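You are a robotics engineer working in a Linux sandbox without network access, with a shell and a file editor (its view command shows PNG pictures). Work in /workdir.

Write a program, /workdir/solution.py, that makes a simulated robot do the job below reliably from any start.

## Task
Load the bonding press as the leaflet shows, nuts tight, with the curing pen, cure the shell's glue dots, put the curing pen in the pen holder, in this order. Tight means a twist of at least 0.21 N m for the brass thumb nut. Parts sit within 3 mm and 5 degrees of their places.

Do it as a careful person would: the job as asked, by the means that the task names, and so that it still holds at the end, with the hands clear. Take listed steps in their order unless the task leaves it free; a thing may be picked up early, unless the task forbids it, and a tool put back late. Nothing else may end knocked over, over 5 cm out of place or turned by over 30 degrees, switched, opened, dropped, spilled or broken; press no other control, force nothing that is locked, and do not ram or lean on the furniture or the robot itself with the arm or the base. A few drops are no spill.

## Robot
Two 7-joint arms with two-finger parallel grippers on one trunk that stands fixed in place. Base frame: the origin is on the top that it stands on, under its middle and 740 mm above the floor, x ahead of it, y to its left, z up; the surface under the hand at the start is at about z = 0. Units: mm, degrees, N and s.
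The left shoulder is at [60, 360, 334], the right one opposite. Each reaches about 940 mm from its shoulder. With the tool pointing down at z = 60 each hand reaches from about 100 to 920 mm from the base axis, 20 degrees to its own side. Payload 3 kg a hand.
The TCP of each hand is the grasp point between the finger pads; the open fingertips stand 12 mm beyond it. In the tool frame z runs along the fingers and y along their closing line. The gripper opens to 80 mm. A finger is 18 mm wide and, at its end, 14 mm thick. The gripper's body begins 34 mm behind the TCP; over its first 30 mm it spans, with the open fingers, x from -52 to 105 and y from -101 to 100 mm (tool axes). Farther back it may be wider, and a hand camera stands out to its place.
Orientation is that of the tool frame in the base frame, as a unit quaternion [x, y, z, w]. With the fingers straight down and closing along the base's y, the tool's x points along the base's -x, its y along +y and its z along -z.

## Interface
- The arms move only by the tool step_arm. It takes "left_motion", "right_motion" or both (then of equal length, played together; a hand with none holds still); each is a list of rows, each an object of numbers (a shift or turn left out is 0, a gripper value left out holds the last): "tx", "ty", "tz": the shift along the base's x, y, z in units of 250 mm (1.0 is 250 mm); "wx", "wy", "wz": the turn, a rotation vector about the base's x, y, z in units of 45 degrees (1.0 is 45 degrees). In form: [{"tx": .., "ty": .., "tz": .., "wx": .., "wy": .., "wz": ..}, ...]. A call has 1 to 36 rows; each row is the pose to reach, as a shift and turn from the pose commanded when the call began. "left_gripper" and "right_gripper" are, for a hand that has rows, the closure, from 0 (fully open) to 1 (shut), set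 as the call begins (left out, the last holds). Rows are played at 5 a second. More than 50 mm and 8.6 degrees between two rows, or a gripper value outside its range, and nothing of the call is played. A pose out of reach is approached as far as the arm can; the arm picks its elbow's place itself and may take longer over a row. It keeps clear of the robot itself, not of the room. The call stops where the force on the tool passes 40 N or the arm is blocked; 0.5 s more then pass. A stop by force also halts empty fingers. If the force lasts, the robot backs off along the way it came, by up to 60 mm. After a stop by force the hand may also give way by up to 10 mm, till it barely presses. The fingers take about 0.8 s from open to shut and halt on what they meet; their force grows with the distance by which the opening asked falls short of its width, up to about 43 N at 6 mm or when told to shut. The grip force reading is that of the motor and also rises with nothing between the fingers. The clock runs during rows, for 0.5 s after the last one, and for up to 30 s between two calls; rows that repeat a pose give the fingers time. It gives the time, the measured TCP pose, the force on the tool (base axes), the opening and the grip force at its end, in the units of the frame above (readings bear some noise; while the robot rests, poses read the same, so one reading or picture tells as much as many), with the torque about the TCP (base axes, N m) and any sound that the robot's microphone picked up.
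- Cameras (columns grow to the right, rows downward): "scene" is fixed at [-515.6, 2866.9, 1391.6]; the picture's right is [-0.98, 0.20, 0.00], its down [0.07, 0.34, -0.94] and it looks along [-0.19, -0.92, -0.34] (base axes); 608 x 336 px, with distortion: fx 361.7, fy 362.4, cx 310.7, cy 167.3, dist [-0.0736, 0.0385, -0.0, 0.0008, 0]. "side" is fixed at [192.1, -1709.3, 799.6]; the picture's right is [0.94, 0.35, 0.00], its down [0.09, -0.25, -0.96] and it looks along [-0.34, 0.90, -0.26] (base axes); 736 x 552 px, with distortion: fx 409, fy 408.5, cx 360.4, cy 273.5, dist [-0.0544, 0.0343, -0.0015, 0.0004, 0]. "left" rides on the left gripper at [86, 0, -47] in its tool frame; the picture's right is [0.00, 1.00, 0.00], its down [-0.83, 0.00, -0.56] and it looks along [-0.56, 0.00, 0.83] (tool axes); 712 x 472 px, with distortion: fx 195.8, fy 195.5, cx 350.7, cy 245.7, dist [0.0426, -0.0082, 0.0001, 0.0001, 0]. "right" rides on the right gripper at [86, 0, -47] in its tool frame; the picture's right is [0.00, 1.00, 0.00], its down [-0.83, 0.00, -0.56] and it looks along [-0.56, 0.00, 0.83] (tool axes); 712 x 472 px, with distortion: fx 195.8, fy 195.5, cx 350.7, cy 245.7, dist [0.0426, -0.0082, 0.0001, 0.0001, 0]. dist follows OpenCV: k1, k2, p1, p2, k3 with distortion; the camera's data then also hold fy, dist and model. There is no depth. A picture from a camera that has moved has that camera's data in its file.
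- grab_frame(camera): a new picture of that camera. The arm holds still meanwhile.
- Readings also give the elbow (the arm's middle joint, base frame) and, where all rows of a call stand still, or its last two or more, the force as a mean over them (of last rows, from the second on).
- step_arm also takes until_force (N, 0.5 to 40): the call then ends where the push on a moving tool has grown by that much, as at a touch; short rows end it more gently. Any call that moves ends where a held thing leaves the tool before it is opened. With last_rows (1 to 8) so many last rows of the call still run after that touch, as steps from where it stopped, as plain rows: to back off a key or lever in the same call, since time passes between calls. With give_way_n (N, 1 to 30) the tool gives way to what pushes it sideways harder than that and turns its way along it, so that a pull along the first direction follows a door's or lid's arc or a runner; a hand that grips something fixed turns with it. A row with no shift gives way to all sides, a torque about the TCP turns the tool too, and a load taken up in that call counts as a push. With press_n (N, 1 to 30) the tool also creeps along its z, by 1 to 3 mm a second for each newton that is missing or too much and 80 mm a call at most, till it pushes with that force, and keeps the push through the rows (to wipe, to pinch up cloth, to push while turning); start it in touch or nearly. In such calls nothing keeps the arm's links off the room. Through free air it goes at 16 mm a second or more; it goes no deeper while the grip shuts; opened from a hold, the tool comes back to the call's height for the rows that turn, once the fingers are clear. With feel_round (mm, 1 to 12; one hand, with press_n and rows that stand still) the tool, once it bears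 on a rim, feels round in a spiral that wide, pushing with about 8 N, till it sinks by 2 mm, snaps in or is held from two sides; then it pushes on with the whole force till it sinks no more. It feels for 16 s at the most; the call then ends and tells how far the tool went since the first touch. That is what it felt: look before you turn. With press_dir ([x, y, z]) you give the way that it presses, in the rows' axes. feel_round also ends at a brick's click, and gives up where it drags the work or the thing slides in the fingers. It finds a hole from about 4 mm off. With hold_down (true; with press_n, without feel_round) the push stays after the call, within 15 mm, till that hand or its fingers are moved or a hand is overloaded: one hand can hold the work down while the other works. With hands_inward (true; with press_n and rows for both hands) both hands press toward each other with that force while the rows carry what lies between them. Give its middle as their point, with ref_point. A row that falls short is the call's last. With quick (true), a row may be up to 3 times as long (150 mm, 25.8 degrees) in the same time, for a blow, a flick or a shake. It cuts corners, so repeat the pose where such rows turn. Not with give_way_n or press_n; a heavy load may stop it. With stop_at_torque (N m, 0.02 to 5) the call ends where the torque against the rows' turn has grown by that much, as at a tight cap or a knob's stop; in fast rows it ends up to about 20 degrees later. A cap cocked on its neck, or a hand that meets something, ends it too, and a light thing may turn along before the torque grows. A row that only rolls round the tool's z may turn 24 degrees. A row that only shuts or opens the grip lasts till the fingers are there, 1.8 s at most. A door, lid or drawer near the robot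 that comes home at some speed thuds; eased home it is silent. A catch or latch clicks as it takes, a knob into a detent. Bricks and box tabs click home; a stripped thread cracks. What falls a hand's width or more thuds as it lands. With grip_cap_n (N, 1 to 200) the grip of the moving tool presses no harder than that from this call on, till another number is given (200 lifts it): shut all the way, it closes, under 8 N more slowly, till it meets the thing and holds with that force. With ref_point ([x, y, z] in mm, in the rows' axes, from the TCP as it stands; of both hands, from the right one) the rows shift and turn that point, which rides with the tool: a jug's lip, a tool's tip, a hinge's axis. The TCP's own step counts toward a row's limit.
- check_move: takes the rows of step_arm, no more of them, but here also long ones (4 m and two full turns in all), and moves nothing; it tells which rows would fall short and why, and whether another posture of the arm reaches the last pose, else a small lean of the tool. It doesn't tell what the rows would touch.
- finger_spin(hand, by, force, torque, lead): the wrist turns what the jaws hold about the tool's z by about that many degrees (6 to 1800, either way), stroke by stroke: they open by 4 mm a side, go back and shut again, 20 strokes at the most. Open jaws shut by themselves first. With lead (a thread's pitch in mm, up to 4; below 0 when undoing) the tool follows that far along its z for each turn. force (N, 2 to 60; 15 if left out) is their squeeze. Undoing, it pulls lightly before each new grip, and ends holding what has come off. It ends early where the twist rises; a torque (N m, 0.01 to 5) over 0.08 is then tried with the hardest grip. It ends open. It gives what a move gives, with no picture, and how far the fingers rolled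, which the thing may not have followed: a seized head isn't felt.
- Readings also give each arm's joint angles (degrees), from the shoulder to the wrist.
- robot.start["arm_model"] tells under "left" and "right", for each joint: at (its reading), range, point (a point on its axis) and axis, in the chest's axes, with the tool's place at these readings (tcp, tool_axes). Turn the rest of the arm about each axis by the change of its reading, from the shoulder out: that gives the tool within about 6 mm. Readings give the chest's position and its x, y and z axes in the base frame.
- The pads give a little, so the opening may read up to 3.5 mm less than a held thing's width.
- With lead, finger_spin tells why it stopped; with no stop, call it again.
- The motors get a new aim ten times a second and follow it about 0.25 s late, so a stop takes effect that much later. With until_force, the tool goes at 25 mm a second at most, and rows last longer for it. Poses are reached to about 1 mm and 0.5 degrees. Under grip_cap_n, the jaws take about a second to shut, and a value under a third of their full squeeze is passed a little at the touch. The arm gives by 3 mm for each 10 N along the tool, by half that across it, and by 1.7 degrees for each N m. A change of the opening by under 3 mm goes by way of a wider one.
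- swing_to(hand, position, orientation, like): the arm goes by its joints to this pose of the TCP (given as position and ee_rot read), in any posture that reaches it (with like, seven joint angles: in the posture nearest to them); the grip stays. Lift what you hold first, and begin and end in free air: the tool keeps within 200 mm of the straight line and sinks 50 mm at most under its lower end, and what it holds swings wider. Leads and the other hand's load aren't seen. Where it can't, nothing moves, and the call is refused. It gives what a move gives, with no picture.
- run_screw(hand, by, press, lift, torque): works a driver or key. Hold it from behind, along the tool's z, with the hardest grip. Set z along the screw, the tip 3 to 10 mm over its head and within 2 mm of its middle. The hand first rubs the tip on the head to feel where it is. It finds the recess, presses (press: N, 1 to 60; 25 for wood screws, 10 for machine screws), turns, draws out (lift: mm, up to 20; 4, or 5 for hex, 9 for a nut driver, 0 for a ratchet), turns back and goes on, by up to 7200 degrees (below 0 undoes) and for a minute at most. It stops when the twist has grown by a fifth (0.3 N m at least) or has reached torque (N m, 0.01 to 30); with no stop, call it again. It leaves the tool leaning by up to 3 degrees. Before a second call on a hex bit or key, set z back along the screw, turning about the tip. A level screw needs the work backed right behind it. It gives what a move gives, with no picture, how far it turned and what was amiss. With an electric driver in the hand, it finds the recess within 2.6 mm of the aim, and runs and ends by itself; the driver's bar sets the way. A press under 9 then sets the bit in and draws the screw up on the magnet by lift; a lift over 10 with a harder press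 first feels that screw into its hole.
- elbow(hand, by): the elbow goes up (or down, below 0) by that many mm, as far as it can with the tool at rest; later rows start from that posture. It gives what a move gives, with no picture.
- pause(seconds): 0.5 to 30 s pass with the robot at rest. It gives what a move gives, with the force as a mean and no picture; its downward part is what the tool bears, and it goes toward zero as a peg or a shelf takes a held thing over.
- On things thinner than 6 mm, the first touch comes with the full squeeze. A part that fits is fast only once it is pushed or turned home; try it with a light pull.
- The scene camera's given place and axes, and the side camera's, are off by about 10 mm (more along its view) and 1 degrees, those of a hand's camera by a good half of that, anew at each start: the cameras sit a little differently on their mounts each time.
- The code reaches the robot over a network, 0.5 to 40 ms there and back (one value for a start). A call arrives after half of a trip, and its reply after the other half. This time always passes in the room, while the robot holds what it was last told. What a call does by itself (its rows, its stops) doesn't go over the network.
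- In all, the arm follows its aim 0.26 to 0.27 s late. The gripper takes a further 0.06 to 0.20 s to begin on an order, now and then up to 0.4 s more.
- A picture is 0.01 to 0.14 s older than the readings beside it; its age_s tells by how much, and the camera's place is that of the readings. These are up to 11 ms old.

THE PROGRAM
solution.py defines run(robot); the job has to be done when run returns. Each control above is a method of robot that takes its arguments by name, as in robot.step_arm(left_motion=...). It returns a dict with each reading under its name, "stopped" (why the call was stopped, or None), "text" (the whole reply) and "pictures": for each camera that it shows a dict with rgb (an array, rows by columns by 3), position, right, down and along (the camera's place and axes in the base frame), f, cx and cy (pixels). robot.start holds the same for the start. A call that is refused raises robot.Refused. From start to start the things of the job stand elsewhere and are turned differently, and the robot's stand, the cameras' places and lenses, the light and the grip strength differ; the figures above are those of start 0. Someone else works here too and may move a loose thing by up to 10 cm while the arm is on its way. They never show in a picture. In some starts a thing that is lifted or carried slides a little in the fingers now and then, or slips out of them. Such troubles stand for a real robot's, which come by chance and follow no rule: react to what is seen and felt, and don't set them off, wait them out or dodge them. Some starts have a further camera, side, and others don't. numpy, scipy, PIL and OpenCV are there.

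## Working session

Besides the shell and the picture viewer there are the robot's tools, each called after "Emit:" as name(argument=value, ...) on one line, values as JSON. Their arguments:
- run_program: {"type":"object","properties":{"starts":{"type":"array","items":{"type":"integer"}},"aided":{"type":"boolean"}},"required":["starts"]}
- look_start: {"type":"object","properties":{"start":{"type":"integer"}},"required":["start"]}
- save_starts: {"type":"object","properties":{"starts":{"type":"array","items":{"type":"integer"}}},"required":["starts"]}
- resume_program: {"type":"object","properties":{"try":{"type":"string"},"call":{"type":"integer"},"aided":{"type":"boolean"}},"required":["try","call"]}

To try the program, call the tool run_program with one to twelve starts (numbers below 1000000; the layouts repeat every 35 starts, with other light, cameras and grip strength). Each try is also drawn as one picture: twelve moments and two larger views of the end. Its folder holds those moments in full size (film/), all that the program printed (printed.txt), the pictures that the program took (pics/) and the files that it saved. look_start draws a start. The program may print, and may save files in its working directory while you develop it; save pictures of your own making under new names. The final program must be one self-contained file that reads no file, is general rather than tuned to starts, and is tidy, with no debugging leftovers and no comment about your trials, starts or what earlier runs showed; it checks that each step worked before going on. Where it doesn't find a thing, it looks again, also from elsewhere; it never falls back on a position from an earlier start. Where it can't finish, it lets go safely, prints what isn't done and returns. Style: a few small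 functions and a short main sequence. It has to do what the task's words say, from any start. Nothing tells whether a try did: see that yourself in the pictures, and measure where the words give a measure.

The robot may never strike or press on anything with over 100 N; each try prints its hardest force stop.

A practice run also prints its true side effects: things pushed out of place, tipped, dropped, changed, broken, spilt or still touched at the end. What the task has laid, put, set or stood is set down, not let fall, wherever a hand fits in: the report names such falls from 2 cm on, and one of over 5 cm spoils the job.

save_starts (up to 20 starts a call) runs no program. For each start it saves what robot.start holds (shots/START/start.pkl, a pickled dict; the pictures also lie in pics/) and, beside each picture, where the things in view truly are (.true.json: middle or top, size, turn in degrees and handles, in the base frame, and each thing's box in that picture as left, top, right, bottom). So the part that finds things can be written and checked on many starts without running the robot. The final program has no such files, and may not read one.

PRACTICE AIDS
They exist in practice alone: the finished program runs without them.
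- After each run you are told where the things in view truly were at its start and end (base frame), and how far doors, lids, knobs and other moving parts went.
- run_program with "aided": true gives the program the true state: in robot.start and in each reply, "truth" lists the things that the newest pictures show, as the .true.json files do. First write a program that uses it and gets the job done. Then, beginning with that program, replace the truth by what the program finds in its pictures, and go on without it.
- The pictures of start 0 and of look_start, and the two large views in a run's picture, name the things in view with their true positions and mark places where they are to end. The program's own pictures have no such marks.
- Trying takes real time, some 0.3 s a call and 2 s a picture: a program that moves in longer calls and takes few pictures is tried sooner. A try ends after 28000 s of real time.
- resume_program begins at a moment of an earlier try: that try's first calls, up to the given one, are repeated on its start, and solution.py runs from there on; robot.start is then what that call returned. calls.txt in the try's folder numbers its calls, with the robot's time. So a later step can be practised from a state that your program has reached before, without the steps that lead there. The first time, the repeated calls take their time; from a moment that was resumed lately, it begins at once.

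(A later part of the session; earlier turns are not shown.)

View /workdir/runs/065_start144/film.png

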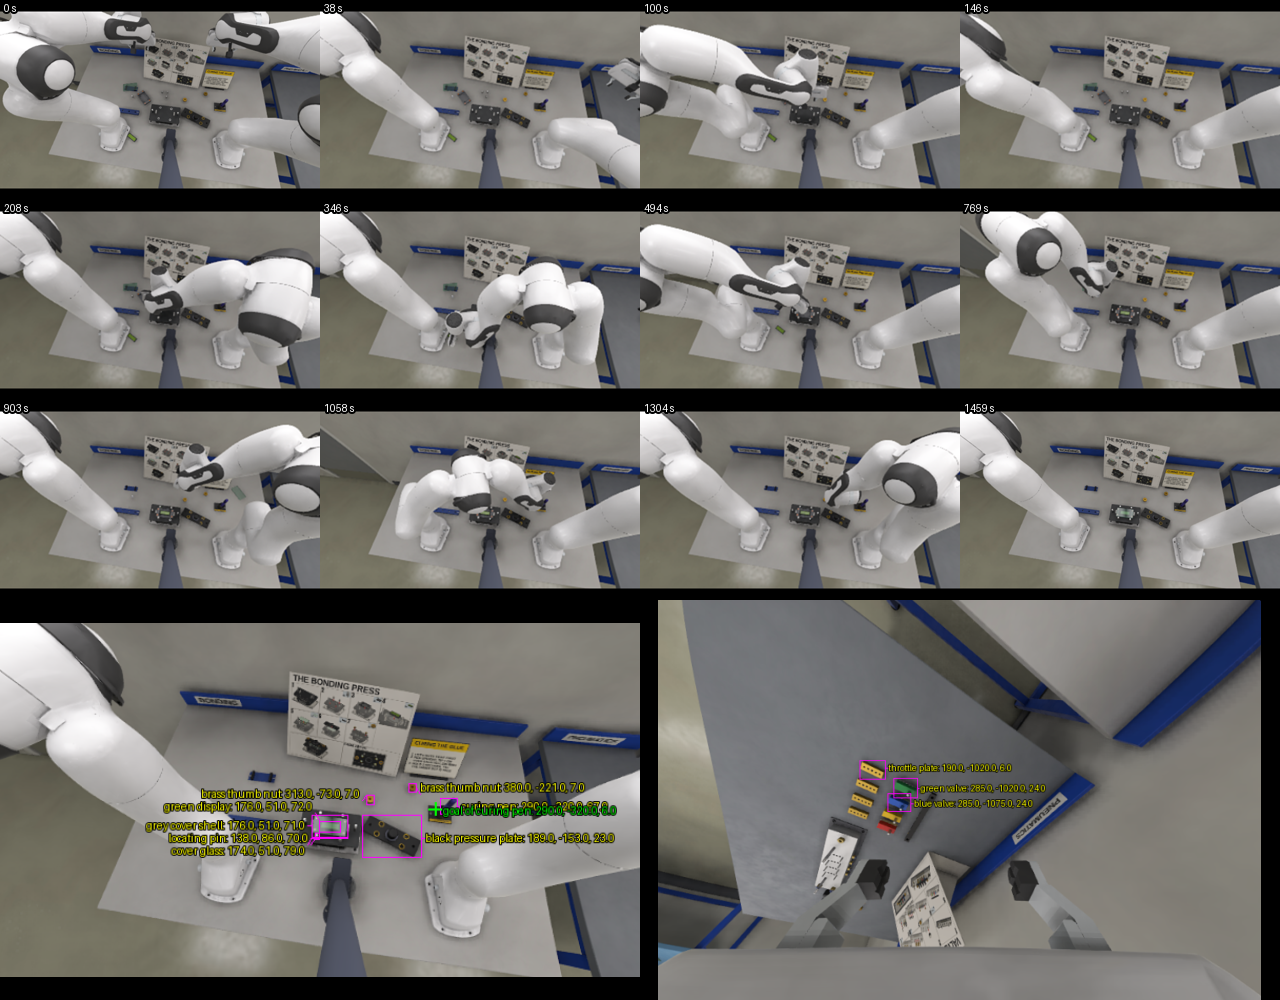

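```bash
cd /workdir && cp final_064.py solution.py && cmp solution.py runs/064_start174/solution.py && python -m py_compile solution.py && echo ok; grep -n -i 'truth\|open(\|pickle\|imwrite\|\.save\|FAKED\|RESUME\|TODO\|debug\|start [0-9]' solution.py; grep -n 'print(' solution.py; head -20 solution.py
```

```text
ok
1847:            print('Trying again:', trouble)
1857:            print(f'Stopped, since {reason}. Not done:', ', '.join(name for name, *_ in STEPS[number:]))
"""Loads the bonding press, tightens its nuts, cures the glue dots and puts the curing pen back.

Lengths are in mm and angles in degrees, in the base frame unless a name says otherwise.
"""
from collections import Counter, namedtuple
from contextlib import suppress
from copy import copy
from dataclasses import dataclass, replace
from functools import lru_cache, partial
from itertools import chain, islice, product

import cv2
import numpy as np
from scipy.ndimage import map_coordinates
from scipy.optimize import least_squares
from scipy.spatial.transform import Rotation as Rot

UP = np.array([0., 0., 1.])
CAMERA = np.array([86., 0., -47.])  # a hand camera's place in its tool frame
HIGH = 315.  # a fingertip height that clears everything on the bench
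```

Emit:
run_program(starts=[183])

```text
start 183: the program ran to its end; ended at 1325 s after 764 calls; force stops 0; side effects: none; picture: runs/066_start183/film.png
truly, at the start (base frame, mm): locating pin middle [387.0, 130.0, 16.0], turned 150.0 degrees; locating pin middle [394.0, 213.0, 16.0], turned 102.0 degrees; locating pin middle [515.0, 457.0, 16.0], turned -94.0 degrees; grey cover shell middle [449.0, 106.0, 7.0], turned 86.0 degrees; green display middle [194.0, 469.0, 5.0], turned 56.0 degrees; cover glass middle [419.0, 377.0, 11.0], turned -89.0 degrees; black pressure plate middle [187.0, -167.0, 23.0], turned 107.0 degrees; brass thumb nut middle [449.0, -27.0, 7.0], turned 174.0 degrees; brass thumb nut middle [461.0, -184.0, 7.0], turned 68.0 degrees; curing pen middle [390.0, -270.0, 67.0], turned -90.0 degrees; pen holder top [390.0, -270.0, 6.0], turned -90.0 degrees; leaflet middle [610.0, 96.0, 133.0], turned -90.0 degrees
truly, at the end (base frame, mm): locating pin middle [312.0, 136.0, 70.0], turned 110.0 degrees; locating pin middle [238.0, 136.0, 70.0], turned -153.0 degrees; locating pin middle [312.0, 64.0, 70.0], turned 123.0 degrees; locating pin middle [238.0, 64.0, 70.0], turned 116.0 degrees; grey cover shell middle [276.0, 100.0, 70.0], turned 90.0 degrees; green display middle [275.0, 100.0, 72.0], turned -90.0 degrees; cover glass middle [274.0, 99.0, 79.0], turned -90.0 degrees; black pressure plate middle [274.0, 99.0, 103.0], turned 90.0 degrees; brass thumb nut middle [275.0, 178.0, 106.0], turned -154.0 degrees; brass thumb nut middle [275.0, 22.0, 106.0], turned -161.0 degrees; curing pen middle [389.0, -271.0, 67.0], turned -90.0 degrees; pen holder top [390.0, -270.0, 6.0], turned -90.0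 degrees; green valve middle [385.0, -970.0, 24.0], turned -90.0 degrees; throttle plate middle [290.0, -970.0, 6.0], turned -90.0 degrees; blue valve middle [385.0, -1025.0, 24.0], turned -90.0 degrees; throttle plate middle [290.0, -1025.0, 6.0], turned -90.0 degrees
```

```bash
cd /workdir && cat runs/066_start183/printed.txt; cat endview.py; python endview.py 066 183,275,100; ls runs/066_start183/pics | tail -24; cmp solution.py final_064.py && echo same
```

```text
"""endview.py RUNPREFIX: a top-down chart of the press from the last hand pictures, and the four dots before/after."""
import sys, glob, json, re, os, cv2, numpy as np
def load(f):
    j=json.load(open(f[:-4]+'.json')); return cv2.imread(f), j
def proj(j,P):
    d=P-np.array(j['position']); x=d@j['right']; y=d@j['down']; z=d@j['along']; x=x/z; y=y/z
    k1,k2,p1,p2=j['dist'][:4]; r=x*x+y*y; g=1+(k1+k2*r)*r
    return np.stack([j['cx']+j['f']*x*g, j['cy']+j['fy']*y*g],-1).astype(np.float32)
def chart(f,c,z,hx,hy,s):
    im,j=load(f); X,Y=np.meshgrid(np.arange(hx,-hx,-1/s),np.arange(hy,-hy,-1/s),indexing='ij')
    return cv2.remap(im,proj(j,np.stack([X+c[0],Y+c[1],0*X+z],-1)),None,cv2.INTER_CUBIC)
tiles=[]
for a in sys.argv[2:]:
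    n,x,y=a.split(','); r=f'runs/{sys.argv[1]}_start{n}'; c=(float(x),float(y))
    fs=sorted((f for f in glob.glob(r+'/pics/*.png') if re.search('left|right',f)),key=lambda f:int(os.path.basename(f).split('_')[0]))
    t=chart(fs[-1],c,96,70,110,2.6).copy(); cv2.putText(t,n,(5,20),0,.7,(0,0,255),2); tiles.append(t)
while len(tiles)%3: tiles.append(tiles[0]*0)
cv2.imwrite('v/a.png',np.vstack([np.hstack(tiles[k:k+3]) for k in range(0,len(tiles),3)]))
741_right.json
741_right.png
745_right.json
745_right.png
760_right.json
760_right.png
769_right.json
769_right.png
779_right.json
779_right.png
789_right.json
789_right.png
799_right.json
799_right.png
809_right.json
809_right.png
811_right.json
811_right.png
813_right.json
813_right.png
815_right.json
815_right.png
817_right.json
817_right.png
same
```

View /workdir/runs/066_start183/film.png

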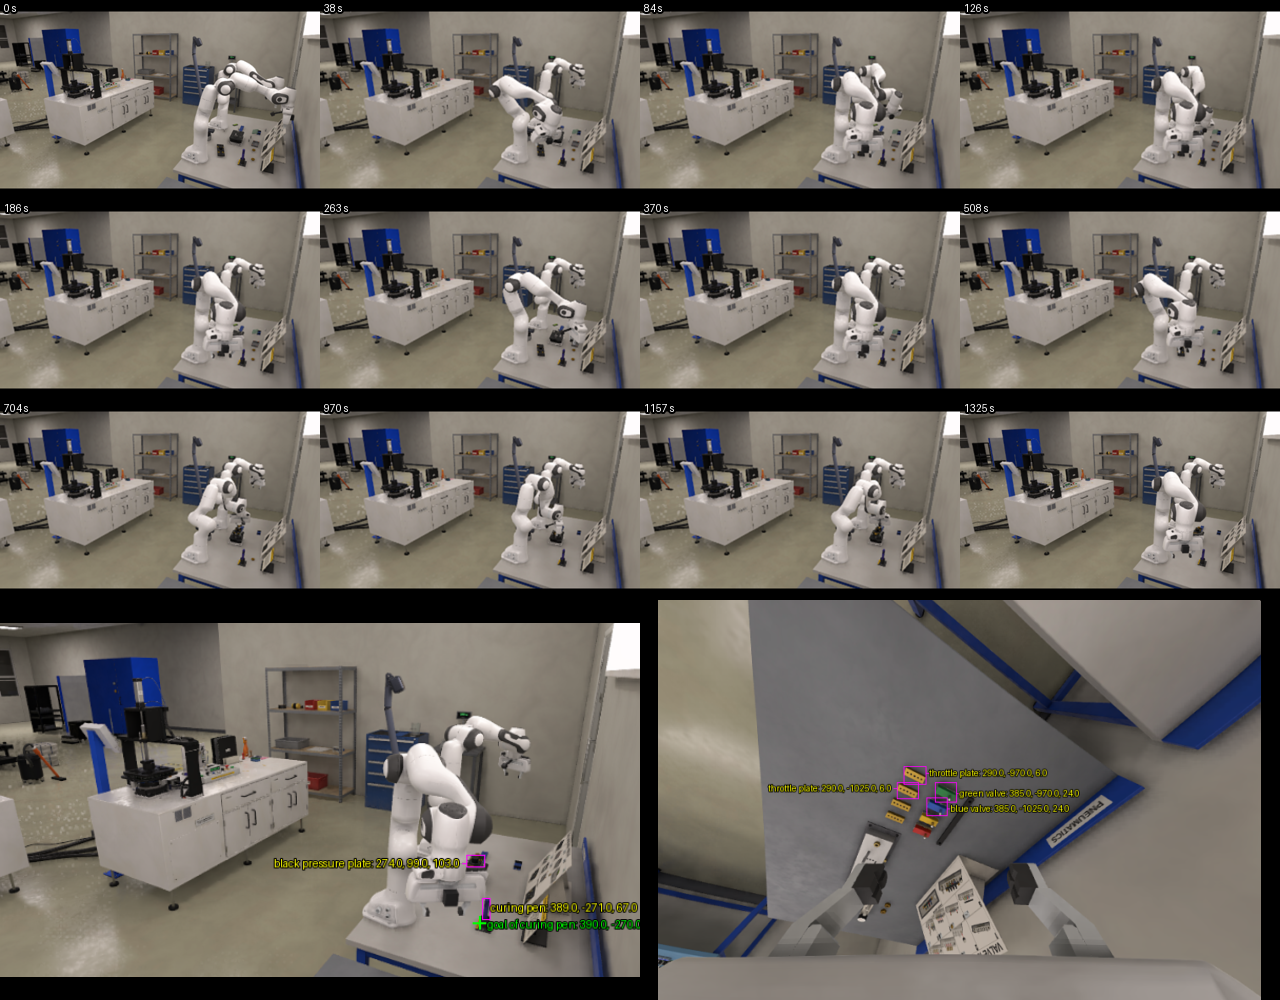

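View /workdir/v/a.png

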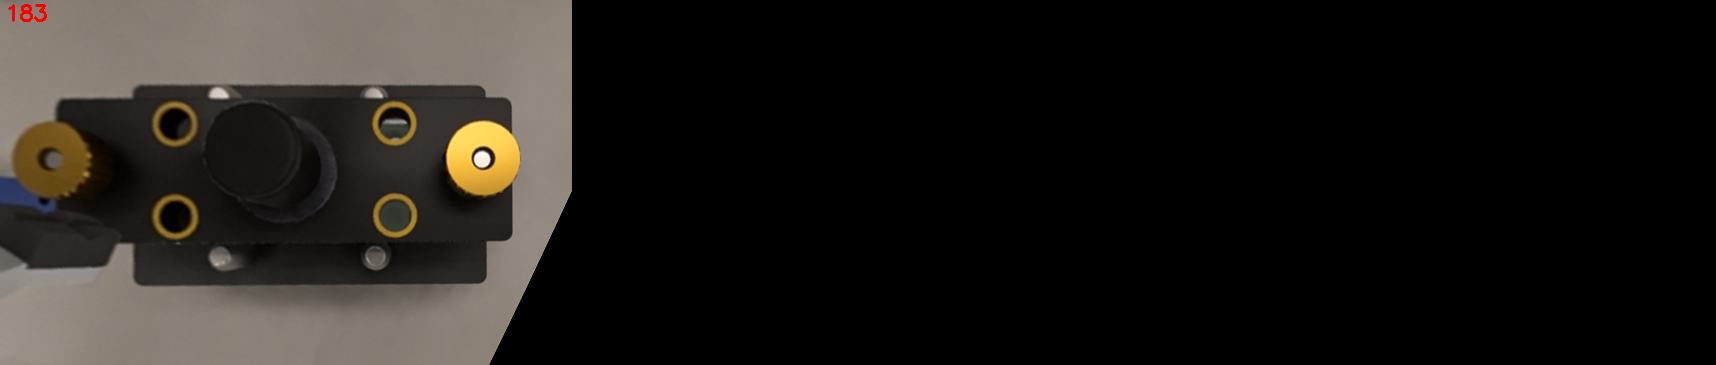

